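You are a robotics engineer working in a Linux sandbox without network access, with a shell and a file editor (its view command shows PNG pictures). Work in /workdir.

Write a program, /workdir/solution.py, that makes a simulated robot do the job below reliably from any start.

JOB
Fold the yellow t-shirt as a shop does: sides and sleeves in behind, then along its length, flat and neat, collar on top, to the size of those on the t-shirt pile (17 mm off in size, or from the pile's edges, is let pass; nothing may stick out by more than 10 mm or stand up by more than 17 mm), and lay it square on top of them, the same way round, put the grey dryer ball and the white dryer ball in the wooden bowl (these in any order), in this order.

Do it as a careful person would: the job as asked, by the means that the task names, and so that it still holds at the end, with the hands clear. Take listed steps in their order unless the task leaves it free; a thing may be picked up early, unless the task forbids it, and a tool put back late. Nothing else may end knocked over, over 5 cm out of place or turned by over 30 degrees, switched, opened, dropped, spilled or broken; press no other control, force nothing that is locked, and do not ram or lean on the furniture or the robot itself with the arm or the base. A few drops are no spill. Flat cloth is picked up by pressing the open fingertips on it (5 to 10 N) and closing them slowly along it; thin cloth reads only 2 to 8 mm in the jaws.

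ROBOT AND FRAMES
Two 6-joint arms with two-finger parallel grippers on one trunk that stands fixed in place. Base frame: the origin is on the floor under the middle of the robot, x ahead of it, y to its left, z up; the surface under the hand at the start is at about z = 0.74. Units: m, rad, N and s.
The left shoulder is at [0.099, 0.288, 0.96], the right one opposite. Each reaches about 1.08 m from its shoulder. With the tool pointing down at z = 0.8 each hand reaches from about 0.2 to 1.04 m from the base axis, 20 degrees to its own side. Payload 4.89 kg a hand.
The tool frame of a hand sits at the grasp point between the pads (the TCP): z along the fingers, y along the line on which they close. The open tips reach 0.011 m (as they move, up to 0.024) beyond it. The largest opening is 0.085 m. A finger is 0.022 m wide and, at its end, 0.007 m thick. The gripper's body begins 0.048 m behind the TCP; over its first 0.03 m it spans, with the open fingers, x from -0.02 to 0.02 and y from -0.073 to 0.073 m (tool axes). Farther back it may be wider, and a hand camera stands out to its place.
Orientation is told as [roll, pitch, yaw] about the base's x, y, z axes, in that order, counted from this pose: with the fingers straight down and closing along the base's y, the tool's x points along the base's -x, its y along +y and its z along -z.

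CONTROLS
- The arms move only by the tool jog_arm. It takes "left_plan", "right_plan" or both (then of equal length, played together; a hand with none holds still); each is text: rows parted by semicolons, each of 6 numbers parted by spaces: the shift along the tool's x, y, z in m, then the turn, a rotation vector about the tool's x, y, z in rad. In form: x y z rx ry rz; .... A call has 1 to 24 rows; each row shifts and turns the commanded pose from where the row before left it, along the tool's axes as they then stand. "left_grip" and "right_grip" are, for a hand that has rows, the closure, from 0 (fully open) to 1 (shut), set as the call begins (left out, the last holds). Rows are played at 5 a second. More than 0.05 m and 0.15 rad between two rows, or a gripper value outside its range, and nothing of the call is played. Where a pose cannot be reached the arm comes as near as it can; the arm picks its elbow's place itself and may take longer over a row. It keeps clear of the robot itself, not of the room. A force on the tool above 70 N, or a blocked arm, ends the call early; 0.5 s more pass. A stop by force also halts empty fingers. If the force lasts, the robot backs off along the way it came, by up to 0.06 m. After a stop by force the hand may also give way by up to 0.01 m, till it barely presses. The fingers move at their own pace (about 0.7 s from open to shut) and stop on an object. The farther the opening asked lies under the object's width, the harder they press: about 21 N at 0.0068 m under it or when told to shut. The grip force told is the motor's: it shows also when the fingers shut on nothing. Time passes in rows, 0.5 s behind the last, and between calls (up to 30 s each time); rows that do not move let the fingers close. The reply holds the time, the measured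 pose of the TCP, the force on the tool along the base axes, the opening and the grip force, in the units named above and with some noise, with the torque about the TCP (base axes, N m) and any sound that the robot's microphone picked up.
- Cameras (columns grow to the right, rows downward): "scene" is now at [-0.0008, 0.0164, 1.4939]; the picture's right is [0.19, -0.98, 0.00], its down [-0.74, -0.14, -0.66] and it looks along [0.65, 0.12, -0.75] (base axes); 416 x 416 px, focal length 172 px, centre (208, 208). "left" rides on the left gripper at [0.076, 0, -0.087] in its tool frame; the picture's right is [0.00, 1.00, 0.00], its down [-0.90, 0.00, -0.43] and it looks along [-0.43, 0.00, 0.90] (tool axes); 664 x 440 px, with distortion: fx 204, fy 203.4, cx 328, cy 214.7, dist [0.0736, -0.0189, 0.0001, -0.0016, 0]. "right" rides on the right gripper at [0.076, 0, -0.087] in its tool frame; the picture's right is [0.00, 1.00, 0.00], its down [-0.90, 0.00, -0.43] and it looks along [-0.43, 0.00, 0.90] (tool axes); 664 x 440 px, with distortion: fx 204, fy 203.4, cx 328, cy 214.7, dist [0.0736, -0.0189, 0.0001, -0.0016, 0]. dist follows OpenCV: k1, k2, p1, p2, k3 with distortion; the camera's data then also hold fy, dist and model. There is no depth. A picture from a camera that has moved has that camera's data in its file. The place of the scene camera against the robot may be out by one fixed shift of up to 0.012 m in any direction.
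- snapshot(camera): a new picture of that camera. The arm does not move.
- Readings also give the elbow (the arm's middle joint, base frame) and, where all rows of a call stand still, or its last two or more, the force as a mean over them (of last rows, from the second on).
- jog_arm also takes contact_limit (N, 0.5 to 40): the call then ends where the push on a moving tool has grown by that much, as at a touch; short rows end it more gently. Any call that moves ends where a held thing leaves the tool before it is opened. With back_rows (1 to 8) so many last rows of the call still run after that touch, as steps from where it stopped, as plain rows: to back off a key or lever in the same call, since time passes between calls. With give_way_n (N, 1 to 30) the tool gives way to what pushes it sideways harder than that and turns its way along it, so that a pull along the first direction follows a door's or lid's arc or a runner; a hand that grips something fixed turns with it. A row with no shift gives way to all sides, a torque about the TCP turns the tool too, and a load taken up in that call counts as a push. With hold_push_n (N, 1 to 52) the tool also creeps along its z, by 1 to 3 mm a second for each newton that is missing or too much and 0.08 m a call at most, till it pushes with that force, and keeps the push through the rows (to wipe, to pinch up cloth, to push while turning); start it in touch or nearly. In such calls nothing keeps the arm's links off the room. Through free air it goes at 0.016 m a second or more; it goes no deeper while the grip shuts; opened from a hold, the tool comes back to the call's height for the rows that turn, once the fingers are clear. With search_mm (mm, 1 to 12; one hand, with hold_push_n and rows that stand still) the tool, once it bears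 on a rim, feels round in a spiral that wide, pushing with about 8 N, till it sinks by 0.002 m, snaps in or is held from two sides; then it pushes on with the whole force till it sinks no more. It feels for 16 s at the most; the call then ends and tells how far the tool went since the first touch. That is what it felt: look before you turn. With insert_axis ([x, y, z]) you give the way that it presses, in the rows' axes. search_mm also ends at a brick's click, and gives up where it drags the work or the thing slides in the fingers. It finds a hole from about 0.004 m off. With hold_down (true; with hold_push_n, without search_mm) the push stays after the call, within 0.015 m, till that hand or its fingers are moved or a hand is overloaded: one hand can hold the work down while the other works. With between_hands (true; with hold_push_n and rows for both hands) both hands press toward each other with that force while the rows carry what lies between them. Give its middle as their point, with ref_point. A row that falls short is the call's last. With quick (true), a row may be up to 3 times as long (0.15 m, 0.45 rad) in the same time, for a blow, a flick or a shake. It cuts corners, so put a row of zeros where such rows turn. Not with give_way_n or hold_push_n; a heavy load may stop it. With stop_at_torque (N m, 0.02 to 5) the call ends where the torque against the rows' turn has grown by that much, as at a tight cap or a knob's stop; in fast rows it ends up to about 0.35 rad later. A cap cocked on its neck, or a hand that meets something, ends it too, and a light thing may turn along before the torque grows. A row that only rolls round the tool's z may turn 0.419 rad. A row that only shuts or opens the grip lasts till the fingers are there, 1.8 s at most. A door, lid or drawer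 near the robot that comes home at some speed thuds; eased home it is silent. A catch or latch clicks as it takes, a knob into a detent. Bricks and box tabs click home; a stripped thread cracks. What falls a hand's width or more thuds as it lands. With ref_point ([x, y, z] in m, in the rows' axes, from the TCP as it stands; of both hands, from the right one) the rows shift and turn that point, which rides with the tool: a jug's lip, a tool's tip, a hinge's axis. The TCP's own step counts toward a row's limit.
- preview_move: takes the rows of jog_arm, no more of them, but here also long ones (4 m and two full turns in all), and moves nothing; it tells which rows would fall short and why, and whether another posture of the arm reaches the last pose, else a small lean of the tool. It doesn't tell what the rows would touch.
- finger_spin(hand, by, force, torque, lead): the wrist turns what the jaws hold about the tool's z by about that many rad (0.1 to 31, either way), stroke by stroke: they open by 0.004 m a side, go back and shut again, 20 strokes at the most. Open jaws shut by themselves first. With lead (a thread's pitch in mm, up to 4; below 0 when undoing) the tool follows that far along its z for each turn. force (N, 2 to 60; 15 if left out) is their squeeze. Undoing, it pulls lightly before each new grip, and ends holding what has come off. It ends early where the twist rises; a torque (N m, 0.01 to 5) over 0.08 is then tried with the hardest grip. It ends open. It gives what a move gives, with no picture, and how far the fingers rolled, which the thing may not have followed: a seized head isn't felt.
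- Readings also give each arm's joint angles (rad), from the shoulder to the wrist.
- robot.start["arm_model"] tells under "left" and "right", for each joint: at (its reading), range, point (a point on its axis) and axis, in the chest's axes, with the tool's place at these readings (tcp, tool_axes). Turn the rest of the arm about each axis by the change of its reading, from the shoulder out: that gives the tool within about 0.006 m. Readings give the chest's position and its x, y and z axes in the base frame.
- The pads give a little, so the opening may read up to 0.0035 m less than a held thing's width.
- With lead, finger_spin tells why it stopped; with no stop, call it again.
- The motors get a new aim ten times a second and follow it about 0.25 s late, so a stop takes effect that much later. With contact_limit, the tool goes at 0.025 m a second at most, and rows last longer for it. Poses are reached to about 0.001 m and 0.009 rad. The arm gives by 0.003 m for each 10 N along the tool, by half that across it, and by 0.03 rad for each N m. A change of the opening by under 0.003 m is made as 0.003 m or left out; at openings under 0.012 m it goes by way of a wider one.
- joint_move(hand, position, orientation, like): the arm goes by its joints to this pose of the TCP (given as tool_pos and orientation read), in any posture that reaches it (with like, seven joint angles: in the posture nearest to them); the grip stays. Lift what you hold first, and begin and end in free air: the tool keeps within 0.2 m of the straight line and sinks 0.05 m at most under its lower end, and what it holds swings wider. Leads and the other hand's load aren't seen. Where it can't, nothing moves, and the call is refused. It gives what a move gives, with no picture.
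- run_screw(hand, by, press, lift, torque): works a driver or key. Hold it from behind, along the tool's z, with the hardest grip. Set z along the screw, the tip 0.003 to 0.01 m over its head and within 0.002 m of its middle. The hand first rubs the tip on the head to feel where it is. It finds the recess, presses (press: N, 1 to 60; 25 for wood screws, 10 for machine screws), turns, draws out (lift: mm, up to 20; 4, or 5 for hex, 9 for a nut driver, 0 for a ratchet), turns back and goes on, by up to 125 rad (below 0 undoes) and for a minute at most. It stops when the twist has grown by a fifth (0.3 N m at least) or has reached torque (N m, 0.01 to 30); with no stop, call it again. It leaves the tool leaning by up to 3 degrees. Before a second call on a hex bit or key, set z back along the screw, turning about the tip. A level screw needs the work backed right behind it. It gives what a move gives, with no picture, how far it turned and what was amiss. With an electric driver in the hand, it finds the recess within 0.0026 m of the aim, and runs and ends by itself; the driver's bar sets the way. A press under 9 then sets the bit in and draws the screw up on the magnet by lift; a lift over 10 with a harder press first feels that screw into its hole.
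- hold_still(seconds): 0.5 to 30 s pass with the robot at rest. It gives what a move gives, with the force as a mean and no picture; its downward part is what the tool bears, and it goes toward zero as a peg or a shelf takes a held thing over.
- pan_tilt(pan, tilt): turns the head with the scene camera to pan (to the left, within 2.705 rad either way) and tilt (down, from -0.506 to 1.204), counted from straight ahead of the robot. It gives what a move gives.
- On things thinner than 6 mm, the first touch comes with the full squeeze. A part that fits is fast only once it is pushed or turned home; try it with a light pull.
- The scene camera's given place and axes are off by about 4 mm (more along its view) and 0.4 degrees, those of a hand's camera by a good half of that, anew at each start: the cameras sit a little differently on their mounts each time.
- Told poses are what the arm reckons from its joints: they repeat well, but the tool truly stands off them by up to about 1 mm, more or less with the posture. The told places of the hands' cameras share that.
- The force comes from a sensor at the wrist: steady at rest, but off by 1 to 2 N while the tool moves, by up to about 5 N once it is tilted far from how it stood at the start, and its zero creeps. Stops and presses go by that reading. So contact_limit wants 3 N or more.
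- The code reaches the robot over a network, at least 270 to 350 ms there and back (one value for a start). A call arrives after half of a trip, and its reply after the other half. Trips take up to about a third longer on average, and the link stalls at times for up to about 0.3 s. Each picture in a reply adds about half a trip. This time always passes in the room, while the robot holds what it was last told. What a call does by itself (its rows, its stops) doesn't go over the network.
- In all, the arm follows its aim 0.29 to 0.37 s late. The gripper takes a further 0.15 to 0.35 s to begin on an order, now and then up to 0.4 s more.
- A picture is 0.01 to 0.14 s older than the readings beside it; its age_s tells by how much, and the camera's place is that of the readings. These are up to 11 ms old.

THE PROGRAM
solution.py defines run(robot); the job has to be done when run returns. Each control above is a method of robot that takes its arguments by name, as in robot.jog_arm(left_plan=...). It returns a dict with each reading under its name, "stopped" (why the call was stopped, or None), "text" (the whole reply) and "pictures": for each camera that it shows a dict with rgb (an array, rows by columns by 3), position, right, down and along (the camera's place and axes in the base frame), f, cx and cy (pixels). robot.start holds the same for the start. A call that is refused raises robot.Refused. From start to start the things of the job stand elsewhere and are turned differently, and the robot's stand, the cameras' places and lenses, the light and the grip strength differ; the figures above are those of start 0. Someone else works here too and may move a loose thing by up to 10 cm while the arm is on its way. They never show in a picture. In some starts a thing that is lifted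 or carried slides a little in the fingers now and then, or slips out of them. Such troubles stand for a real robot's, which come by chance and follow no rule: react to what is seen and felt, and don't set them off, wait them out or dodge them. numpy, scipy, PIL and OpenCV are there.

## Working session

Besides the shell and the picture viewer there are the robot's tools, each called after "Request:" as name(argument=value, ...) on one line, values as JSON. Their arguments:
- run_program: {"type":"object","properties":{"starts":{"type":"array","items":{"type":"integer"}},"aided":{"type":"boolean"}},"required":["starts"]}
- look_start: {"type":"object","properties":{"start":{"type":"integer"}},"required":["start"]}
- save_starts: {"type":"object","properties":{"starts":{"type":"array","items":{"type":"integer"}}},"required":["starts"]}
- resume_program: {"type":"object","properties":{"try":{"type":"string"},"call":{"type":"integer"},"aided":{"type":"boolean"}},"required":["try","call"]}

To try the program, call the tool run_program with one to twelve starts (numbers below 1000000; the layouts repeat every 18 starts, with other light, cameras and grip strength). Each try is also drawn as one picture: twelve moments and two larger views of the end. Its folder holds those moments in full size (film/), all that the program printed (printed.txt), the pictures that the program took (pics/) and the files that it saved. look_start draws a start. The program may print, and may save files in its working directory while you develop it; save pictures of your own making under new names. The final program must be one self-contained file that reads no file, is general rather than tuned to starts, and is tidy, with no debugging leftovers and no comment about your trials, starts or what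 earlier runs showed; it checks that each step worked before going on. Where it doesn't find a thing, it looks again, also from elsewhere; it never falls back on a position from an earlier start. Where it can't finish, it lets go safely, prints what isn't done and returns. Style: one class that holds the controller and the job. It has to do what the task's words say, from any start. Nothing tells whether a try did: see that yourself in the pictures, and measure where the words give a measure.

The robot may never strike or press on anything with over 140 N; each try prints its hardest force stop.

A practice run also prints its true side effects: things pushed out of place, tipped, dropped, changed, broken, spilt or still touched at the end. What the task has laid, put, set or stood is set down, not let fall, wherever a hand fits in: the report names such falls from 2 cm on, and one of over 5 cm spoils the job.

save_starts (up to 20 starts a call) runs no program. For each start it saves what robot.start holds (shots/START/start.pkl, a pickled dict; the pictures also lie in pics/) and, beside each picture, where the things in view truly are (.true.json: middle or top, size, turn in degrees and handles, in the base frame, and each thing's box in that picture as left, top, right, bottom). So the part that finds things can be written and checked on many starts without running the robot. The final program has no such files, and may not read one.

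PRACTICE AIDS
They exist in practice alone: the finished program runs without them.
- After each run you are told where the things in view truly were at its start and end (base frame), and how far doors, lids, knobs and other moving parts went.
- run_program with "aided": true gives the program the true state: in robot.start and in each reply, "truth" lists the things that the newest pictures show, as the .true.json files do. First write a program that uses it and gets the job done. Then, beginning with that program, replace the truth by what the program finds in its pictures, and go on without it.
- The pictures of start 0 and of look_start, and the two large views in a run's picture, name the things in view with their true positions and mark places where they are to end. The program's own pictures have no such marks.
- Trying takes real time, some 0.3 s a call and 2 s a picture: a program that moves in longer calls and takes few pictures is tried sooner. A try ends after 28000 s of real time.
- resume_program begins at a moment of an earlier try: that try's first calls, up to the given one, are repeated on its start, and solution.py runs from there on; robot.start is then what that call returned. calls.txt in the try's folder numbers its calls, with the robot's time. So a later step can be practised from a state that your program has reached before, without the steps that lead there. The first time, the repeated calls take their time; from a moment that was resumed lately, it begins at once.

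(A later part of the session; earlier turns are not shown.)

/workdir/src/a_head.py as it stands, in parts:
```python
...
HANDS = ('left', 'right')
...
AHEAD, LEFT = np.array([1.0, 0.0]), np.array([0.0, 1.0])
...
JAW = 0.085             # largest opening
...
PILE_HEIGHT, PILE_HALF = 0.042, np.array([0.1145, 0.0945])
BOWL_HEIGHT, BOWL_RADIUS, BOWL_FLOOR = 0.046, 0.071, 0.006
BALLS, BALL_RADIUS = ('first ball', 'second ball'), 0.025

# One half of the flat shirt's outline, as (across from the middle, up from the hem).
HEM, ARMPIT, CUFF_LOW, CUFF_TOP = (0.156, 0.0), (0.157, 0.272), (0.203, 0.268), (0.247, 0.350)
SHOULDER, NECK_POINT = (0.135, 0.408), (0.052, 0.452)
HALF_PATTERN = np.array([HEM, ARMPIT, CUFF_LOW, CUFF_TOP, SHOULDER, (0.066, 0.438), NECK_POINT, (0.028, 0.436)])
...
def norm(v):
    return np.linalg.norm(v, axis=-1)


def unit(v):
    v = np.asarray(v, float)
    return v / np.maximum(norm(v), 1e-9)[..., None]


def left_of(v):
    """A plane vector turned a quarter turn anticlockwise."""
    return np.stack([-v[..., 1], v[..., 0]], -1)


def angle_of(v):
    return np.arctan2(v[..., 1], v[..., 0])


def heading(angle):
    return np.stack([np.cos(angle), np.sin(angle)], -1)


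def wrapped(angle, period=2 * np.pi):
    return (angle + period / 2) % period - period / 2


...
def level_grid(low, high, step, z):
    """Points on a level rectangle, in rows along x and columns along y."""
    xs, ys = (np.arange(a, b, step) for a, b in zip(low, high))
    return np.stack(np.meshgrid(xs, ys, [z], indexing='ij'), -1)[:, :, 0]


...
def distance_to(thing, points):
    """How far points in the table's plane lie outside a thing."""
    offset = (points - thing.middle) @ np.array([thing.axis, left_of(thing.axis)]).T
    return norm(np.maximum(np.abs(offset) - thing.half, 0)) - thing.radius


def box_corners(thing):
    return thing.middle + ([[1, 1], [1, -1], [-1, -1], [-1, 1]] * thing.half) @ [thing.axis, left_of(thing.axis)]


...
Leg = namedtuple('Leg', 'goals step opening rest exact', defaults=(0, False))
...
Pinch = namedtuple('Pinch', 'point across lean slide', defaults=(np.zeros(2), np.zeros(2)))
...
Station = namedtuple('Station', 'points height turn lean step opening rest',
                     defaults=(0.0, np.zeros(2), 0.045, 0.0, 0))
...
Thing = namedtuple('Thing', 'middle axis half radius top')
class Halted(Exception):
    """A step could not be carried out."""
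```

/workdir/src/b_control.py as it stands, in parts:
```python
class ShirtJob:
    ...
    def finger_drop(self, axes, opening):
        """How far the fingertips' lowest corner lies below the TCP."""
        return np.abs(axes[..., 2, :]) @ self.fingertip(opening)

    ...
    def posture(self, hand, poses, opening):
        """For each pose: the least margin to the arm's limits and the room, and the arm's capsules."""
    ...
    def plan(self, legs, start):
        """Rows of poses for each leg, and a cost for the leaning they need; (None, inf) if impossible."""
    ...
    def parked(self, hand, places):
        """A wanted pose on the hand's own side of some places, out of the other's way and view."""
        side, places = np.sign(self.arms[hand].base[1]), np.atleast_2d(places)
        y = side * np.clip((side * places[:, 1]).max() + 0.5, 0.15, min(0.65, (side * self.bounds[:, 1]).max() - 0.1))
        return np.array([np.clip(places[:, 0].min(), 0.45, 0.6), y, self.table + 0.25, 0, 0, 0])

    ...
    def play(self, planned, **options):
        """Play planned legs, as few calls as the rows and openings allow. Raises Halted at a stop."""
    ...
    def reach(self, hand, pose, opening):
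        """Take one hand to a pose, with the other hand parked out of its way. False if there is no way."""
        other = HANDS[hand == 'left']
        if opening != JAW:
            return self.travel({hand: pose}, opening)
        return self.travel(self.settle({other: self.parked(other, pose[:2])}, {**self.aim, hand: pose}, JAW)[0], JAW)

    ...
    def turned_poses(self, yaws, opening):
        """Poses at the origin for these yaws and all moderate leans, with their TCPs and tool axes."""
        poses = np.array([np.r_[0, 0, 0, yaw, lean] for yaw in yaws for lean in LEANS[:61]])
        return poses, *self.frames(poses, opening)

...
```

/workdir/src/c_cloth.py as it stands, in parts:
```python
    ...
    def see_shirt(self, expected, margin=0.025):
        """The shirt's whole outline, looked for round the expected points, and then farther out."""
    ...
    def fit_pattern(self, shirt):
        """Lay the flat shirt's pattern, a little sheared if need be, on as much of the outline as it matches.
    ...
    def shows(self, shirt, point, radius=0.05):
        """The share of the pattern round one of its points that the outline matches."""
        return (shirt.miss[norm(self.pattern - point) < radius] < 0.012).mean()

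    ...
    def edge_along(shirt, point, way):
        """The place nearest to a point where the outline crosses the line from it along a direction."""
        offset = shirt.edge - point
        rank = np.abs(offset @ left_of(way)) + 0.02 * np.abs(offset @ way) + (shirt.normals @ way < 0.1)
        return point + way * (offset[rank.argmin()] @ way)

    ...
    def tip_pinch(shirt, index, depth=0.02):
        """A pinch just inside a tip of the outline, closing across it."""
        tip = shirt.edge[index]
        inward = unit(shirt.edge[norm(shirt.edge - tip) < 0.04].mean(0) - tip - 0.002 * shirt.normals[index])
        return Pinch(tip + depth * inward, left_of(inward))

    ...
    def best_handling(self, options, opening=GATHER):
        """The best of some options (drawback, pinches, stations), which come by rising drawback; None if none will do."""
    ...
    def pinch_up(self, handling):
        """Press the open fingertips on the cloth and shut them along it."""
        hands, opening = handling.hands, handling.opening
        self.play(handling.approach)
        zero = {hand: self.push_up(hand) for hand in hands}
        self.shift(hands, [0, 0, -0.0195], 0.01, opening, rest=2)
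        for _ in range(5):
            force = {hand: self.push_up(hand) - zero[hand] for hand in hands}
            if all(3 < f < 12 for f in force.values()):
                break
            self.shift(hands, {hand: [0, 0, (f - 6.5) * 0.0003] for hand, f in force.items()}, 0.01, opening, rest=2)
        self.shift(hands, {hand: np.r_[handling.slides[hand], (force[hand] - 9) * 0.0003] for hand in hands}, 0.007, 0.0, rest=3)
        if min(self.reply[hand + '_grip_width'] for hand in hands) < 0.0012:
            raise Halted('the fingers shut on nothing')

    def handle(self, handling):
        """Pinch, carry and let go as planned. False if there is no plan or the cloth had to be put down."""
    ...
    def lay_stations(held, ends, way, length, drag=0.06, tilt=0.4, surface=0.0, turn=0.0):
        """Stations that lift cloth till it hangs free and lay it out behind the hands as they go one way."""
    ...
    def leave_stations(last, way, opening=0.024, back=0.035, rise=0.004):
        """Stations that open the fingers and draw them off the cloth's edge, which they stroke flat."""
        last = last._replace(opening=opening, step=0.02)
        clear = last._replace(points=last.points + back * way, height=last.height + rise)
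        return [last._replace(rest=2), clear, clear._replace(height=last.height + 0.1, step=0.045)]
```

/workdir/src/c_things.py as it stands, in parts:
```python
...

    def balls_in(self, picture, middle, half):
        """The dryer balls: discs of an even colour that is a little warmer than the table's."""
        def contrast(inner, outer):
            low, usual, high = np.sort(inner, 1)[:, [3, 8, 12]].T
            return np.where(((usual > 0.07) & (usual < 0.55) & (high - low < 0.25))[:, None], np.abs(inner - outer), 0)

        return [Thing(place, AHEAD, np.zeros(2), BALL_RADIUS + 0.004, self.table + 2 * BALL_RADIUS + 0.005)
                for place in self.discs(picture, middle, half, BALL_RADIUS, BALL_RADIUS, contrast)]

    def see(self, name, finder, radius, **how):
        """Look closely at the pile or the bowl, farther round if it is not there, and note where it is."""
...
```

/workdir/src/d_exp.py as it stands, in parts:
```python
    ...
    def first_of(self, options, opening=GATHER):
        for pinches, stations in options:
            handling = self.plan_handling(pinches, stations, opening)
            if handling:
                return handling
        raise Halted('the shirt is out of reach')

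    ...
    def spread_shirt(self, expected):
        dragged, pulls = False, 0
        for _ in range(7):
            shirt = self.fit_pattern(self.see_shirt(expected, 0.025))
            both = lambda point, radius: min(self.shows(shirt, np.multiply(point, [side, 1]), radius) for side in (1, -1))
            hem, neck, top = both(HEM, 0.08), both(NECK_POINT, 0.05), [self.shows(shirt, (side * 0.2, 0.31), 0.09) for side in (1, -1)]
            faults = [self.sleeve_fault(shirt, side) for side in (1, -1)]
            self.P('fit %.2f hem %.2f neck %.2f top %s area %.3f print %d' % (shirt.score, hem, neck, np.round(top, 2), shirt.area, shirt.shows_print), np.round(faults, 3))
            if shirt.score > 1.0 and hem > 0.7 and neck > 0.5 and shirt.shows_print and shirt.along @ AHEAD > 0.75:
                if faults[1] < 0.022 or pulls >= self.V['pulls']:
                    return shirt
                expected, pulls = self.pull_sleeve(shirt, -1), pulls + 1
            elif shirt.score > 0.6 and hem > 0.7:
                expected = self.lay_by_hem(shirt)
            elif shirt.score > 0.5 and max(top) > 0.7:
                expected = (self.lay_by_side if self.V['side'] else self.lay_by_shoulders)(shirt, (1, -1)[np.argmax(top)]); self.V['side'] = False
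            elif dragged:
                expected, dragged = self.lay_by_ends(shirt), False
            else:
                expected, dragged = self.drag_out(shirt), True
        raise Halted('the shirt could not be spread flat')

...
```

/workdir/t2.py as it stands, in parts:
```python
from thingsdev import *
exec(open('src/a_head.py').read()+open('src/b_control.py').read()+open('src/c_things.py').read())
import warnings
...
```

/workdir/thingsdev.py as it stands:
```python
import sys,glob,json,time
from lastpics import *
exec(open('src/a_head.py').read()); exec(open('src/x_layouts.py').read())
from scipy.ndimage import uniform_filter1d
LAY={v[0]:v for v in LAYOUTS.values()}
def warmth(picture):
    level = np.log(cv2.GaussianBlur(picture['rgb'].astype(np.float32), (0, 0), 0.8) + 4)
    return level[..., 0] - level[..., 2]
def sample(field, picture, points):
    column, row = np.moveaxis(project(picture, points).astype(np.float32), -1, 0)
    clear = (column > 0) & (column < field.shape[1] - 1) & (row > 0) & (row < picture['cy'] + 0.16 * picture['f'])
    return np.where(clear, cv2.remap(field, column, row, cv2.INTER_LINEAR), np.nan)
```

```bash
cd /workdir; python3 - <<'E'
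s=open('src/c_things.py').read()
s=s.replace('''    def balls_in(self, picture, middle, half):
        """The dryer balls: discs of an even colour that is a little warmer than the table's."""
        def contrast(inner, outer):
            low, usual, high = np.sort(inner, 1)[:, [3, 8, 12]].T
            return np.where(((usual > 0.07) & (usual < 0.55) & (high - low < 0.25))[:, None], np.abs(inner - outer), 0)
''','''    def balls_in(self, picture, middle, half, in_bowl=False):
        """The dryer balls on the table or in the bowl: discs of an even colour, a little warmer than the table's."""
        def contrast(inner, outer):
            low, usual, high = np.sort(inner, 1)[:, [3, 8, 12]].T
            ground = np.sort(outer, 1)[:, 8] > 0.6 if in_bowl else np.sort(np.abs(outer), 1)[:, 9] < 0.15
            like = ground & (usual > 0.07) & (usual < 0.55) & (high - low < 0.25)
            return np.where(like[:, None], np.abs(inner - outer) if in_bowl else inner - outer, 0)
''')
open('src/c_things.py','w').write(s)
E
python3 t2.py | sed 's/.*balls L/L/'
cat > src/d_spread.py <<'E'

    # ---- Spreading the shirt ----

    def choose_work_place(self):
        """Choose where the middle of the flat shirt's hem is to lie: clear of pile and bowl, and well in reach."""
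        (front, right), (_, left) = self.bounds
        near = max(front + 0.03, 0.28)
        places = level_grid((near, right + 0.3), (near + 0.11, left - 0.3), 0.01, 0)[..., :2].reshape(-1, 2)
        points = places[:, None] + self.pattern[::6, ::-1]
        room = np.min([distance_to(self.things[name], points).min(1) for name in ('pile', 'bowl')], 0)
        self.hem = places[np.argmax(4 * np.minimum(room, 0.035) - 0.6 * np.abs(places[:, 1]) - places[:, 0])]
        return Thing(self.hem + 0.24 * AHEAD, AHEAD, np.array([0.26, 0.23]), 0.05, self.table)

    def drag_out(self, shirt):
        """Lift the shirt by a tip of its outline and lay it out long across the work place."""
        corners = self.corners(shirt.edge)[0]
        end, way = np.array([max(self.bounds[0, 0] + 0.18, 0.4), self.hem[1] + 0.3]), unit([-0.12, 1])

        def options():
            for rank, index in enumerate(corners[np.argsort(-(shirt.edge[corners] @ [0.7, -0.7]))]):
                tip = self.tip_pinch(shirt, index)
                for turn, short in itertools.product((0, 0.5, -0.5, 1.0, -1.0, 1.57), (0, 0.08)):
                    pinch = tip._replace(across=heading(angle_of(tip.across) + turn))
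                    stations = self.lay_stations([pinch.point], [end - short * way], way, 0.42, 0.04, 0.0)
                    stations[0] = stations[0]._replace(height=0.08)
                    stations[1] = stations[1]._replace(points=[pinch.point], height=0.36)
                    stations[-1] = stations[-1]._replace(height=0.015)
                    yield 10 * rank + 2 * abs(turn), [pinch], stations + self.leave_stations(stations[-1], way, 0.035, 0.02, 0.03)

        return self.best_handling(options()), np.array([end + 0.03 * way, *(end - 0.42 * way + np.outer([0.13, -0.13], AHEAD))])

    def lay_forward(self, pinches, stretch):
        """Lift the shirt at two pinches and lay it out with them at the far side, level with each other."""
        held, length = np.array([pinch.point for pinch in pinches]), 0.31
        apart = np.outer([0.5, -0.5], LEFT) * np.sign(held[0, 1] - held[1, 1]) * (norm(held[0] - held[1]) + stretch)

        def options():
            for rank, (x, drag) in enumerate(itertools.product((length, length - 0.05, length - 0.1), (0.06, 0.0, -0.06))):
                stations = self.lay_stations(held, self.hem + x * AHEAD + apart, AHEAD, length, drag)
                yield 1.5 * rank, pinches, stations + self.leave_stations(stations[-1], AHEAD, 0.03, 0.025, 0.02)

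        return self.best_handling(options()), self.hem + [[-0.03, 0.2], [-0.03, -0.2], [0.33, 0.25], [0.33, -0.25]]

    def lay_by_ends(self, shirt):
        first = shirt.edge[:, 1].argmax()
        ends = first, norm(shirt.edge - shirt.edge[first]).argmax()
        return self.lay_forward([self.tip_pinch(shirt, index) for index in ends], 0.01)

    def lay_by_sleeves(self, shirt, side):
        """Lay the shirt out by the sleeve that lies open and the tip of its outline opposite to it."""
        sleeve = norm(shirt.edge - shirt.place([side * (CUFF_TOP[0] + 0.01), CUFF_TOP[1] + 0.005])).argmin()
        opposite = np.argmax(shirt.edge @ unit(shirt.place([-side * 0.2, 0.3]) - shirt.place([side * 0.2, 0.33])))
        pinches = [self.tip_pinch(shirt, index) for index in (sleeve, opposite)]
        across = left_of(unit(pinches[0].point - pinches[1].point))
        return self.lay_forward([pinch._replace(across=across) for pinch in pinches], 0.015)

    def lay_by_hem(self, shirt, turn_over):
        """Lift the shirt by the corners of its hem and lay it out, collar ahead if the wrists can turn so far."""
        pinches = []
        for side in (1, -1):
            out = side * shirt.across
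            point = self.edge_along(shirt, shirt.place([side * 0.136, 0.02]), out) - 0.02 * out
            pinches.append(Pinch(self.edge_along(shirt, point, -shirt.along) + 0.016 * shirt.along, shirt.along))
        held, face = np.array([pinch.point for pinch in pinches]), -1 if turn_over else 1
        span = np.clip(2 * HEM[0] - 0.038, norm(held[0] - held[1]), norm(held[0] - held[1]) + 0.015)
        ways = [(AHEAD, self.hem)] + [(side * LEFT, self.hem + [0.22, -side * 0.22]) for side in (1, -1)]

        def options():
            for rank, (along, hem) in enumerate(ways):
                if face * shirt.along @ along < -0.45:
                    continue
                ends = hem + 0.016 * along - np.outer([0.5, -0.5], left_of(along)) * face * span
                for drag in (0.06, 0.03, 0.0, -0.03):
                    stations = self.lay_stations(held, ends, -along, 0.43, drag)
                    yield 30 * bool(rank) - 60 * drag, pinches, stations + self.leave_stations(stations[-1], -along)

        return self.best_handling(options()), self.hem + self.pattern[::8, ::-1]

    def spread(self, expected):
        """Lay the shirt out again and again till it lies flat, front up and collar ahead."""
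        done = []
        for _ in range(16):
            shirt = self.fit_pattern(self.see_shirt(expected))
            hem, neck, sleeves = ([self.shows(shirt, (side * v, u), radius) for side in (1, -1)]
                                  for v, u, radius in ((*HEM, 0.08), (*NECK_POINT, 0.05), (0.2, 0.31, 0.09)))
            flat = shirt.score > 0.9 and shirt.area > 0.125
            self.note('fit %.2f hem %.2f neck %.2f sleeves %s area %.3f print %d along %.0f' % (shirt.score, min(hem), min(neck), np.round(sleeves, 2), shirt.area, shirt.shows_print, np.degrees(angle_of(shirt.along))))
            neat = min(hem + neck) > (0.5 if done[-2:] == ['hem'] * 2 else 0.72)
            if flat and neat and shirt.shows_print and shirt.along @ AHEAD > 0.96:
                return shirt
            steps = {}
            if (flat or shirt.score > 0.6 and min(hem) > 0.7) and done[-4:] != ['hem'] * 4:
                steps['hem'] = lambda: self.lay_by_hem(shirt, flat and not shirt.shows_print)
            if shirt.score > 0.5 and shirt.area > 0.07 and max(sleeves) > 0.85 and done[-2:] != ['sleeves'] * 2:
                steps['sleeves'] = lambda: self.lay_by_sleeves(shirt, (1, -1)[np.argmax(sleeves)])
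            if done[-1:] == ['drag']:
                steps['ends'] = lambda: self.lay_by_ends(shirt)
            steps['drag'] = lambda: self.drag_out(shirt)
            for name, step in steps.items():
                handling, expected = step()
                self.note(name, handling and handling.cost)
                if handling:
                    break
            else:
                raise Halted('the shirt is out of reach')
            if self.handle(handling):
                done.append(name)
            else:
                expected = np.vstack([expected, shirt.edge[::8]])
        raise Halted('the shirt could not be spread flat')
E
cat > src/e_fold.py <<'E'

    # ---- Folding ----

    @staticmethod
    def side_line(shirt, ends, out):
        """A line moved onto the straight edge of the outline near it, and how far the outline strays from it."""
        along, length = unit(ends[1] - ends[0]), norm(ends[1] - ends[0])
        run, off = np.array([along, out]) @ (shirt.edge - ends[0]).T
        near = (run > 0.02) & (run < length - 0.02) & (np.abs(off) < 0.06) & (shirt.normals @ out > 0.5)
        if near.sum() < 70:
            raise Halted('a side of the shirt is not folded in')
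        weights = np.ones(near.sum())
        for _ in range(6):
            line = np.polyfit(run[near], off[near], 1, w=weights)
            weights = 1 / np.hypot(1, (off[near] - np.polyval(line, run[near])) / 0.003)
        return ends + np.outer(np.polyval(line, [0, length]), out), (off - np.polyval(line, run)).max()

    def fold_side(self, shirt, line, out, lift):
        """Lift the shirt along a line till its side hangs free, and lay it down over that side."""
        V = self.V
        along = unit(line[1] - line[0])
        held = np.array([self.edge_along(shirt, line[0], -along) + 0.014 * along,
                         self.edge_along(shirt, line[1], along) - 0.02 * along])
        taut = held + np.outer([-0.5, 0.5], along) * V['tension']
        ends = taut + V['over'] * out

        def options():
            for rank, tilt in enumerate((V['tilt'], 0.3, 0.0)):
                stations = [Station(held - 0.02 * out, 0.03), Station(taut - 0.09 * out, 0.83 * lift),
                            Station(taut - 0.16 * out, lift, rest=1),
                            Station(ends - 0.05 * out, 0.04, lean=tilt * out, step=0.035),
                            Station(ends, 0.004, lean=tilt * out, step=0.025)]
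                yield 2 * rank, [Pinch(point, out) for point in held], stations + self.leave_stations(stations[-1], out, 0.022)

        handling = self.best_handling(options(), V['gather'])
        if handling is None:
            raise Halted('a side of the shirt is out of reach')
        return self.handle(handling)

    def fold_sides(self, shirt):
        """Fold both sides in behind; returns the outline of the strip and its two edges."""
        V = self.V
        widths = np.array(V['widths'])
        right = shirt.place(np.c_[widths / 2, [0.0, 0.425]])
        across = left_of(unit(right[1] - right[0]))
        rest = shirt.edge[(shirt.edge - right[0]) @ across > 0]
        self.fold_side(shirt, right, -across, V['lifts'][0])
        shirt = self.see_shirt(np.vstack([right, rest]), 0.035)
        right, stray = self.side_line(shirt, right, -across)
        self.note('first fold strays', stray)
        across = left_of(unit(right[1] - right[0]))
        left = right + np.outer(widths, across)
        self.fold_side(shirt, left, across, V['lifts'][1])
        shirt = self.see_shirt(np.vstack([right, left]), 0.04)
        (right, right_stray), (left, left_stray) = self.side_line(shirt, right, -across), self.side_line(shirt, left, across)
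        self.note('strip', np.round(norm(right - left), 4), 'strays', right_stray, left_stray)
        if max(right_stray, left_stray) > 0.025:
            raise Halted('the sides of the shirt are not folded in neatly')
        return shirt, (right + left) / 2

    def plan_fold_onto(self, pile, strip, axis):
        """Plan to lift the strip at its middle, so that it hangs doubled, and to lay it on the pile, collar on top."""
        V = self.V
        along = unit(axis[1] - axis[0])
        run = (strip.edge - axis[0]) @ along
        hem = np.median(run[(strip.normals @ along < -0.8) & (run < 0.1)])
        middle = axis[0] + along * ((hem + run.max()) / 2 + V['shift'])
        outs = np.outer([1, -1], left_of(along))
        held = np.array([self.edge_along(strip, middle + 0.09 * out, out) - 0.016 * out for out in outs])
        ends = (pile.middle - pile.axis * (pile.half[0] - 0.018)
                + np.outer([0.5, -0.5], left_of(pile.axis)) * (norm(held[0] - held[1]) + V['stretch']))

        def options():
            for rank, (tilt, drag) in enumerate(((V['tilt3'], 0.03), (0.2, 0.03), (0.0, 0.03), (0.0, 0.0))):
                stations = self.lay_stations(held, ends, -pile.axis, 0.21, drag, tilt, PILE_HEIGHT)
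                stations[:2] = Station(held, 0.04), Station(held, 0.24)
                stations[5] = stations[5]._replace(height=PILE_HEIGHT + 0.006)
                stations = [station._replace(step=step) for station, step in zip(stations, (0.03, 0.04, 0.04, 0.04, 0.03, 0.02))]
                stations += self.leave_stations(stations[-1], -pile.axis, 0.03, 0.04 if rank < 2 else 0.02, 0.006 if rank < 2 else 0.03)
                for extra, leans in enumerate(((0.3, 0.3), (0.3, 0.6), (0.6, 0.3), (0.1, 0.85), (0.7, 0.0))):
                    yield rank + 0.2 * extra, [Pinch(p, along, lean * out) for p, lean, out in zip(held, leans, outs)], stations

        self.things['pile'] = pile
        return self.best_handling(options(), V['gather3'])

    def push_pile(self, shift):
        """Slide the pile sideways, with the open fingertips against its lowest shirt."""
        pile, way = self.things.pop('pile'), unit(shift)
        normal = left_of(pile.axis) * np.sign(left_of(pile.axis) @ way)
        touch = pile.middle - normal * pile.half[1]
        line = [(touch - 0.03 * way, 0.1, 0.1), (touch - 0.03 * way, 0.004, 0.03), (touch - 0.004 * way + shift, 0.004, 0.015),
                (touch - 0.03 * way + shift, 0.006, 0.03), (touch - 0.04 * way + shift, 0.13, 0.04)]
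        try:
            for hand, flip in itertools.product(HANDS[::-1], (1, -1)):
                legs = [Leg({hand: np.r_[point, self.table + height, angle_of(flip * normal), -0.45 * normal]}, step, JAW, 0, True)
                        for point, height, step in line]
                start = {other: self.parked(other, touch + shift) for other in HANDS} | legs[0].goals
                planned = self.plan(legs[1:], start)[0]
                if planned and self.reach(hand, start[hand], JAW):
                    self.play(planned)
                    pile = pile._replace(middle=pile.middle + shift)
                    return
            raise Halted('the pile is out of reach')
        finally:
            self.things['pile'] = pile

    def fold_onto_pile(self, strip, axis):
        """Fold the strip onto the pile. A pile that only one hand can reach is slid nearer for it, and back."""
        self.see('pile', self.pile_in, 0.17)
        home = self.things['pile']
        gap = axis[:, 1].min() - PILE_HALF[1] - box_corners(home)[:, 1].max() - 0.03
        for shift in (0.0, gap):
            handling = self.plan_fold_onto(home._replace(middle=home.middle + shift * LEFT), strip, axis)
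            self.note('transfer', shift, handling and handling.cost)
            if handling:
                break
        self.things['pile'] = home
        if handling is None:
            raise Halted('the pile is out of reach')
        try:
            if shift:
                self.push_pile(shift * LEFT)
                self.see('pile', self.pile_in, 0.17)
                handling = self.plan_fold_onto(self.things['pile'], strip, axis)
            if not self.handle(handling):
                raise Halted('the shirt could not be taken to the pile')
            self.things['pile'] = self.things['pile']._replace(top=home.top + 0.04)
            return self.misfit_on_pile()
        finally:
            if shift:
                self.push_pile(home.middle - self.things['pile'].middle)

    def misfit_on_pile(self):
        """By how much the folded shirt is off the pile in size or at an edge."""
        pile = self.things['pile']
        shirt = self.see_shirt(box_corners(pile), 0.05)
        seen = (shirt.edge - pile.middle) @ np.array([pile.axis, left_of(pile.axis)]).T
        beyond = np.array([seen.max(0), -seen.min(0)]) - pile.half
        self.note('beyond far,left / near,right', np.round(beyond, 4).tolist(), 'area', round(shirt.area, 4), 'print', shirt.shows_print)
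        return max(np.abs(beyond).max(), np.abs(beyond.sum(0)).max()) if shirt.shows_print else np.inf
E
cat > src/f_balls.py <<'E'

    # ---- The balls ----

    def ball_poses(self, hand, place, height, opening, across=None):
        """Poses that have a ball at this place and height between the fingertips, best first.

        The fingers close along the given line, or else where they keep farthest from other things.
        """
        yaws = np.arange(-6, 7) * np.pi / 6 if across is None else wrapped(angle_of(across) + np.array([0.5, -0.5]) * np.pi)
        turns, tcp, axes = self.turned_poses(yaws, opening)
        poses = np.c_[np.r_[place, self.table + height] - BALL_DEPTH * axes[:, :, 2] - tcp, turns[:, 3:]]
        fingers = place + 0.05 * np.stack([axes[:, :2, 1], -axes[:, :2, 1]])
        room = np.min([distance_to(thing, fingers).min(0) for thing in self.things.values()], 0)
        cost = norm(poses[:, 4:]) + 2 * np.abs(axes[:, 2, 1]) - 20 * np.minimum(room, 0.03) + 0.05 * np.abs(poses[:, 3] - self.aim[hand][3])
        good = (self.posture(hand, poses, opening)[0] > 0.004) & (self.posture(hand, poses + RAISE, opening)[0] > 0.004)
        good &= norm(poses[:, 4:]) < 0.6
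        return poses[good][np.argsort(cost[good])]

    def reaches(self, hand, name):
        """Whether a hand can handle a ball at the place of a thing."""
        thing = self.things.pop(name)
        poses = self.ball_poses(hand, thing.middle, BALL_RADIUS + BOWL_FLOOR, JAW)
        self.things[name] = thing
        return len(poses) > 10

    def free_spot(self, name, hands, avoid=None):
        """The nearest free place for a ball that these hands reach."""
        others = [thing for other, thing in self.things.items() if other != name] + ([avoid] if avoid else [])
        spots = level_grid(self.bounds[0] + 0.12, self.bounds[1] - [0.22, 0.2], 0.02, 0)[..., :2].reshape(-1, 2)
        spots = spots[np.min([distance_to(thing, spots) for thing in others], 0) > 0.07]
        for hand in hands:
            poses = np.c_[spots, np.tile([self.table + 0.12, 0, 0, 0], (len(spots), 1))]
            spots = spots[self.posture(hand, poses, JAW)[0] > -0.01 if len(hands) == 1 else self.posture(hand, poses, JAW)[0] > 0.01]
        if not len(spots):
            raise Halted('there is no free place for a ball')
        return spots[norm(spots - self.things[name].middle).argmin()]

    def pick_ball(self, name, hand):
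        """Look at a ball from over it till it is found under the hand, then grip and lift it."""
        ball = self.things.pop(name)
        try:
            for _ in range(4):
                if not any(self.reach(hand, pose + RAISE, JAW) for pose in self.ball_poses(hand, ball.middle, BALL_RADIUS, JAW)[:8]):
                    raise Halted('a ball is out of reach')
                seen = [seen for seen in self.balls_in(self.picture(hand), ball.middle, 0.13)
                        if all(distance_to(thing, seen.middle) > 0 for thing in self.things.values())]
                if not seen:
                    raise Halted('a ball is not where it was')
                before, ball = ball, min(seen, key=lambda seen: norm(seen.middle - ball.middle))
                if norm(ball.middle - before.middle) < 0.015:
                    break
            self.shift([hand], np.r_[ball.middle - before.middle, -0.6 * RAISE[2]], 0.04, JAW)
            self.shift([hand], [0, 0, -0.4 * RAISE[2]], 0.02, JAW, contact_limit=8)
            rise = np.diff([self.finger_drop(self.frame[hand][1], opening) for opening in (BALL_GRIP, JAW)])[0]
            self.shift([hand], [0, 0, rise], 0.03, BALL_GRIP, rest=3)
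            self.shift([hand], RAISE[:3], 0.03, BALL_GRIP)
            self.check_ball_held(hand)
        except Halted:
            self.things[name] = ball
            raise

    def check_ball_held(self, hand):
        if self.reply[hand + '_grip_width'] < BALL_GRIP + 0.003:
            raise Halted('the ball is not in the hand')

    def set_ball_down(self, hand, place, floor, across=None):
        """Lower the ball in a hand till it touches down, let go of it and lift the hand."""
        poses = self.ball_poses(hand, place, floor + BALL_RADIUS, BALL_GRIP, across)
        if not any(self.reach(hand, pose + RAISE, BALL_GRIP) for pose in poses[:8]):
            raise Halted('the place for a ball is out of reach')
        self.check_ball_held(hand)
        self.shift([hand], [0, 0, -0.55 * RAISE[2]], 0.04, BALL_GRIP)
        self.release_ball(hand, 0.45 * RAISE[2] + 0.004)

    def release_ball(self, hand, depth):
        try:
            self.shift([hand], [0, 0, -depth], 0.01, BALL_GRIP, contact_limit=4)
        except Halted as touch:
            self.note('touch', touch)
        rise = np.diff([self.finger_drop(self.frame[hand][1], opening) for opening in (BALL_LOOSE, BALL_GRIP)])[0]
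        self.shift([hand], [0, 0, rise + 0.001], 0.03, BALL_LOOSE, rest=3)
        self.shift([hand], RAISE[:3], 0.03, BALL_LOOSE)

    def move_ball(self, name, hands, avoid=None):
        """Move a ball with the first of these hands to a free place that they all reach."""
        ball, spot = self.things[name], self.free_spot(name, hands, avoid)
        self.pick_ball(name, hands[0])
        self.set_ball_down(hands[0], spot, 0.0)
        self.things[name] = ball._replace(middle=spot)

    def put_ball_in_bowl(self, name, hand):
        """Set a ball down in the bowl, at one side of it, opposite a ball that is there."""
        self.pick_ball(name, hand)
        picture = self.see('bowl', self.bowl_in, 0.085, hands=[hand], opening=BALL_GRIP)
        bowl = self.things.pop('bowl')
        try:
            inside = self.balls_in(picture, bowl.middle, 0.045, True)
            side = unit(bowl.middle - (inside[0].middle if inside else self.arms[hand].base[:2]))
            place = inside[0].middle + 0.052 * side if inside else bowl.middle + 0.024 * side
            offset = min((place - bowl.middle) @ side, 0.04)
            self.note('bowl', bowl.middle, 'inside', [b.middle for b in inside], 'offset', offset)
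            self.set_ball_down(hand, bowl.middle + max(offset, 0.018) * side, BOWL_FLOOR, left_of(side))
        finally:
            self.things['bowl'] = bowl

    def hands_for(self, name):
        """The hands that reach a ball, those that also reach the bowl first."""
        hands = sorted((hand for hand in HANDS[::-1] if self.reaches(hand, name)), key=lambda hand: not self.reaches(hand, 'bowl'))
        if not hands:
            raise Halted('a ball is out of reach')
        return hands

    def clear_work_place(self, work_place):
        for name in BALLS:
            if distance_to(work_place, self.things[name].middle) < BALL_RADIUS:
                self.move_ball(name, [hand for hand in HANDS[::-1] if self.reaches(hand, name)][:1], work_place)

    def fill_bowl(self):
        """Put both balls in the bowl, by way of the table where no one hand reaches a ball and the bowl."""
        for name in [name for name in BALLS if name in self.things]:
            hand = self.hands_for(name)[0]
            if not self.reaches(hand, 'bowl'):
                self.move_ball(name, [hand, HANDS[hand == 'left']])
                hand = HANDS[hand == 'left']
            self.put_ball_in_bowl(name, hand)
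        picture = self.see('bowl', self.bowl_in, 0.1)
        return len(self.balls_in(picture, self.things['bowl'].middle, 0.05, True))
E
python3 - <<'E'
s=open('/workdir/src/a_head.py').read()
s=s.replace("""'second ball'), 0.025
""","""'second ball'), 0.025
BALL_GRIP, BALL_LOOSE = 0.04, 0.06      # openings that hold a ball and that let it go
BALL_DEPTH = 0.007      # a held ball's middle lies this far beyond the TCP
RAISE = np.array([0, 0, 0.11, 0, 0, 0])     # from a pose at a ball to the one over it
""")
open('/workdir/src/a_head.py','w').write(s)
E
```

```text
L [0 2] R [-1  0] [0 2] near [0 0] | [0 0] 0.2s
L [-7 -1] [-7 -1] R [-1  1] [-1  1] near [0 2] | [0 2] 0.2s
L [-2  1] [-2  5] R [1 3] [2 6] near [4 1] | [4 1] 0.2s
L [-7  8] [-7  9] R [-2 -7] [ 0 -3] near [ 0 -2] [1 1] | [-2 -5] [ 0 -2] 0.2s
L [2 1] [3 6] R [-2 -3] [0 2] near [ 0 -3] | [-1 -1] 0.2s
L [4 1] [4 0] R [4 3] [4 2] near [ 4 -2] | [ 4 -2] 0.2s
L [ 2 -2] [ 1 -4] R [ 1 -2] [ 0 -3] near [ 0 -2] [ 0 -3] | [ 1 -2] [ 2 -3] 0.2s
L [  1 -10] [ 1 -9] R [-4 -5] [-6 -6] near [-3 -4] | [-3 -4] 0.2s
L [-1  4] R [-2 -1] [-2 -3] near [ 0 -2] | [-1 -1] [-1 -3] 0.2s
L [ 3 -1] [2 0] R [1 1] [-1 -1] near [-1 -2] | [-2 -2] 0.2s
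L [ -4 -11] [ -3 -12] R [ 1 -4] [ 0 -5] near [ 3 -4] | [ 3 -3] [-1 -5] 0.2s
L [3 0] R [ 0 -5] [ 2 -4] near [ 2 -3] | [ 2 -3] 0.2s
L [0 6] [-1 10] R [ 0 -2] [1 1] near [ 0 -2] [0 0] | [ 1 -3] [ 0 -2] 0.2s
L [-3 11] [-4 10] R [-5  4] [-2  7] near [-1  2] [-2  4] | [-2  1] [-2  2] 0.2s
L [-1  0] R [2 0] [ 3 -3] near [2 0] | [ 2 -1] 0.2s
L [ 2 -3] R [-3 -2] [-1  0] near [0 0] | [-2 -4] [ 0 -1] 0.2s
L [-3  3] R [-2  1] [0 3] near [-2  1] | [-1  2] 0.2s
L [-7 -1] [-7 -4] R [0 2] [1 5] near [0 0] [1 4] | [ 0 -2] [0 1] 0.2s
L [ 0 -2] [-1 -2] R [ 0 -3] [ 2 -3] near [ 2 -2] | [ 2 -2] 0.2s
L [-4 -1] [-4  2] R [-1 -1] [2 2] near [0 0] | [0 0] 0.2s
L [5 1] [ 5 -1] R [0 0] [-1  0] near [0 0] | [0 0] 0.2s
L [3 9] [3 6] R [-1  1] [0 6] near [0 0] [-1  1] | [-1  1] [-1  2] 0.2s
L [-1 -2] R [-1 -4] [ 1 -1] near [ 1 -1] | [1 0] 0.2s
L [-3  8] [-3 12] R [0 0] [1 4] near [ 0 -1] [1 2] | [ 0 -2] [0 1] 0.2s
```

```bash
cd /workdir; ls; ls src; wc -l src/*; cat build.sh; cat src/a_head.py
```

```text
arm.py
body.py
build.sh
cal.py
chk.py
dbg.py
dbg2.py
dbg3.py
endpics.py
fitdev.py
hue.py
lastpics.py
layouts.py
lg.sh
lib.py
mock.py
mont.py
ortho.py
pics
runs
shots
solution.py
src
stages.py
start0
stereo.py
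t1.py
t2.py
thingsdev.py
tint.py
v
a_head.py
b_control.py
c_cloth.py
c_things.py
d_exp.py
d_spread.py
e_fold.py
f_balls.py
p_probe.py
x_layouts.py
y_exp.py
  158 src/a_head.py
  310 src/b_control.py
  203 src/c_cloth.py
  137 src/c_things.py
  188 src/d_exp.py
  110 src/d_spread.py
  140 src/e_fold.py
  127 src/f_balls.py
   18 src/p_probe.py
    2 src/x_layouts.py
   72 src/y_exp.py
 1465 total
cat src/a_head.py src/b_control.py src/c_cloth.py src/d_exp.py src/x_layouts.py src/y_exp.py > solution.py
"""Fold the yellow t-shirt, lay it on the pile, and put the two dryer balls in the bowl."""
import itertools
from collections import namedtuple
from types import SimpleNamespace

import cv2
import numpy as np
from scipy.spatial import cKDTree
from scipy.spatial.transform import Rotation

HANDS = ('left', 'right')
UP = np.array([0.0, 0.0, 1.0])
AHEAD, LEFT = np.array([1.0, 0.0]), np.array([0.0, 1.0])
TOOL_DOWN = np.diag([-1.0, 1.0, -1.0])
TIP = 0.024             # the shut fingertips lie this far beyond the TCP
JAW = 0.085             # largest opening
GATHER = 0.04           # opening with which cloth is pinched up
CELL = 0.0015           # pixel size of the top views
TABLE_DEPTH = 0.76
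PILE_HEIGHT, PILE_HALF = 0.042, np.array([0.1145, 0.0945])
BOWL_HEIGHT, BOWL_RADIUS, BOWL_FLOOR = 0.046, 0.071, 0.006
BALLS, BALL_RADIUS = ('first ball', 'second ball'), 0.025
BALL_GRIP, BALL_LOOSE = 0.04, 0.06      # openings that hold a ball and that let it go
BALL_DEPTH = 0.007      # a held ball's middle lies this far beyond the TCP
RAISE = np.array([0, 0, 0.11, 0, 0, 0])     # from a pose at a ball to the one over it

# One half of the flat shirt's outline, as (across from the middle, up from the hem).
HEM, ARMPIT, CUFF_LOW, CUFF_TOP = (0.156, 0.0), (0.157, 0.272), (0.203, 0.268), (0.247, 0.350)
SHOULDER, NECK_POINT = (0.135, 0.408), (0.052, 0.452)
HALF_PATTERN = np.array([HEM, ARMPIT, CUFF_LOW, CUFF_TOP, SHOULDER, (0.066, 0.438), NECK_POINT, (0.028, 0.436)])


def dot(a, b):
    return (a * b).sum(-1)


def norm(v):
    return np.linalg.norm(v, axis=-1)


def unit(v):
    v = np.asarray(v, float)
    return v / np.maximum(norm(v), 1e-9)[..., None]


def left_of(v):
    """A plane vector turned a quarter turn anticlockwise."""
    return np.stack([-v[..., 1], v[..., 0]], -1)


def angle_of(v):
    return np.arctan2(v[..., 1], v[..., 0])


def heading(angle):
    return np.stack([np.cos(angle), np.sin(angle)], -1)


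def wrapped(angle, period=2 * np.pi):
    return (angle + period / 2) % period - period / 2


def resampled(loop, step):
    """Evenly spaced points round a closed polygon, anticlockwise, and their outward normals."""
    loop = np.asarray(loop, float)
    if dot(left_of(loop), np.roll(loop, -1, 0)).sum() < 0:
        loop = loop[::-1]
    loop = np.vstack([loop, loop[:1]])
    run = np.r_[0, np.cumsum(norm(np.diff(loop, axis=0)))]
    at = np.linspace(0, run[-1], max(int(run[-1] / step), 8), endpoint=False)
    points = np.c_[np.interp(at, run, loop[:, 0]), np.interp(at, run, loop[:, 1])]
    return points, -left_of(unit(np.roll(points, -2, 0) - np.roll(points, 2, 0)))


def capsule_gap(first, second):
    """Least distance between two sets of capsules (one end, other end, radius), for each pose."""
    p, d = first[0][:, :, None], (first[1] - first[0])[:, :, None]
    q, e = second[0][:, None], (second[1] - second[0])[:, None]
    r = p - q
    a, b, c, f, g = dot(d, d) + 1e-9, dot(d, e), dot(d, r), dot(e, r), dot(e, e) + 1e-9
    s = np.clip((b * f - c * g) / np.maximum(a * g - b * b, 1e-12), 0, 1)
    t = np.clip((b * s + f) / g, 0, 1)
    s = np.clip((b * t - c) / a, 0, 1)
    return (norm(r + s[..., None] * d - t[..., None] * e) - first[2][:, None] - second[2]).min((1, 2))


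def project(picture, points):
    """Pixel places of points in a picture; far outside it for those the lens cannot show."""
    offset = np.asarray(points, float) - picture['position']
    depth = offset @ picture['along']
    x, y = (offset @ picture[axis] / np.maximum(depth, 1e-3) for axis in ('right', 'down'))
    r2 = x * x + y * y
    k1, k2, p1, p2, k3 = picture['dist'] if picture.get('dist') is not None else np.zeros(5)
    gain = 1 + r2 * (k1 + r2 * (k2 + r2 * k3))
    column = (x * gain + 2 * p1 * x * y + p2 * (r2 + 2 * x * x)) * picture['f'] + picture['cx'] - 0.5
    row = (y * gain + p1 * (r2 + 2 * y * y) + 2 * p2 * x * y) * picture.get('fy', picture['f']) + picture['cy'] - 0.5
    return np.where(((depth > 0.01) & (r2 < 4.2))[..., None], np.stack([column, row], -1), -1e4)


def sample(field, picture, points):
    """A picture's field at a table of points; NaN where they are out of view or behind the fingers."""
    column, row = project(picture, points).astype(np.float32).transpose(2, 0, 1)
    clear = (column > 0) & (column < field.shape[1] - 1) & (row > 0) & (row < picture['cy'] + 0.16 * picture['f'])
    values = cv2.remap(field.astype(np.float32), column, row, cv2.INTER_LINEAR)
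    values[~clear] = np.nan
    return values


def warmth(picture):
    """How much redder than blue each pixel is, which light and shade hardly change."""
    level = np.log(cv2.GaussianBlur(picture['rgb'].astype(np.float32), (0, 0), 0.8) + 4)
    return level[..., 0] - level[..., 2]


def hsv(picture):
    return cv2.split(cv2.cvtColor(cv2.GaussianBlur(picture['rgb'], (0, 0), 0.7), cv2.COLOR_RGB2HSV))


def level_grid(low, high, step, z):
    """Points on a level rectangle, in rows along x and columns along y."""
    xs, ys = (np.arange(a, b, step) for a, b in zip(low, high))
    return np.stack(np.meshgrid(xs, ys, [z], indexing='ij'), -1)[:, :, 0]


def ring(middle, radius, count=8):
    """Points on a circle round one place, or round each of several."""
    return (np.atleast_2d(middle)[:, None] + radius * heading(np.arange(count) * 2 * np.pi / count)).reshape(-1, 2)


def distance_to(thing, points):
    """How far points in the table's plane lie outside a thing."""
    offset = (points - thing.middle) @ np.array([thing.axis, left_of(thing.axis)]).T
    return norm(np.maximum(np.abs(offset) - thing.half, 0)) - thing.radius


def box_corners(thing):
    return thing.middle + ([[1, 1], [1, -1], [-1, -1], [-1, 1]] * thing.half) @ [thing.axis, left_of(thing.axis)]


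# A hand's pose is (x, y, height of the fingertips' lowest corner, yaw, lean x, lean y); the lean
# points to the side to which the wrist is tipped and is as long as the angle.
LEANS = np.vstack([np.zeros((1, 2))] + [size * heading(np.arange(12) * np.pi / 6)
                                        for size in (0.12, 0.25, 0.4, 0.55, 0.7, 0.85, 1.0, 1.2, 1.4)])
# A straight move: goals by hand, length of a row, the fingers' opening, still rows at its end,
# and whether the goals must be met as given or may be leant to bring them within reach.
Leg = namedtuple('Leg', 'goals step opening rest exact', defaults=(0, False))
# A pinch: where, the line on which the fingers close, the hand's lean, and its shift while closing.
Pinch = namedtuple('Pinch', 'point across lean slide', defaults=(np.zeros(2), np.zeros(2)))
# A station of pinched cloth: a point for each pinch, height over the table, turn and lean since the
# pinch, and then as for a leg.
Station = namedtuple('Station', 'points height turn lean step opening rest',
                     defaults=(0.0, np.zeros(2), 0.045, 0.0, 0))
# Something on the table: a box with rounded sides.
Thing = namedtuple('Thing', 'middle axis half radius top')


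class Halted(Exception):
    """A step could not be carried out."""
```

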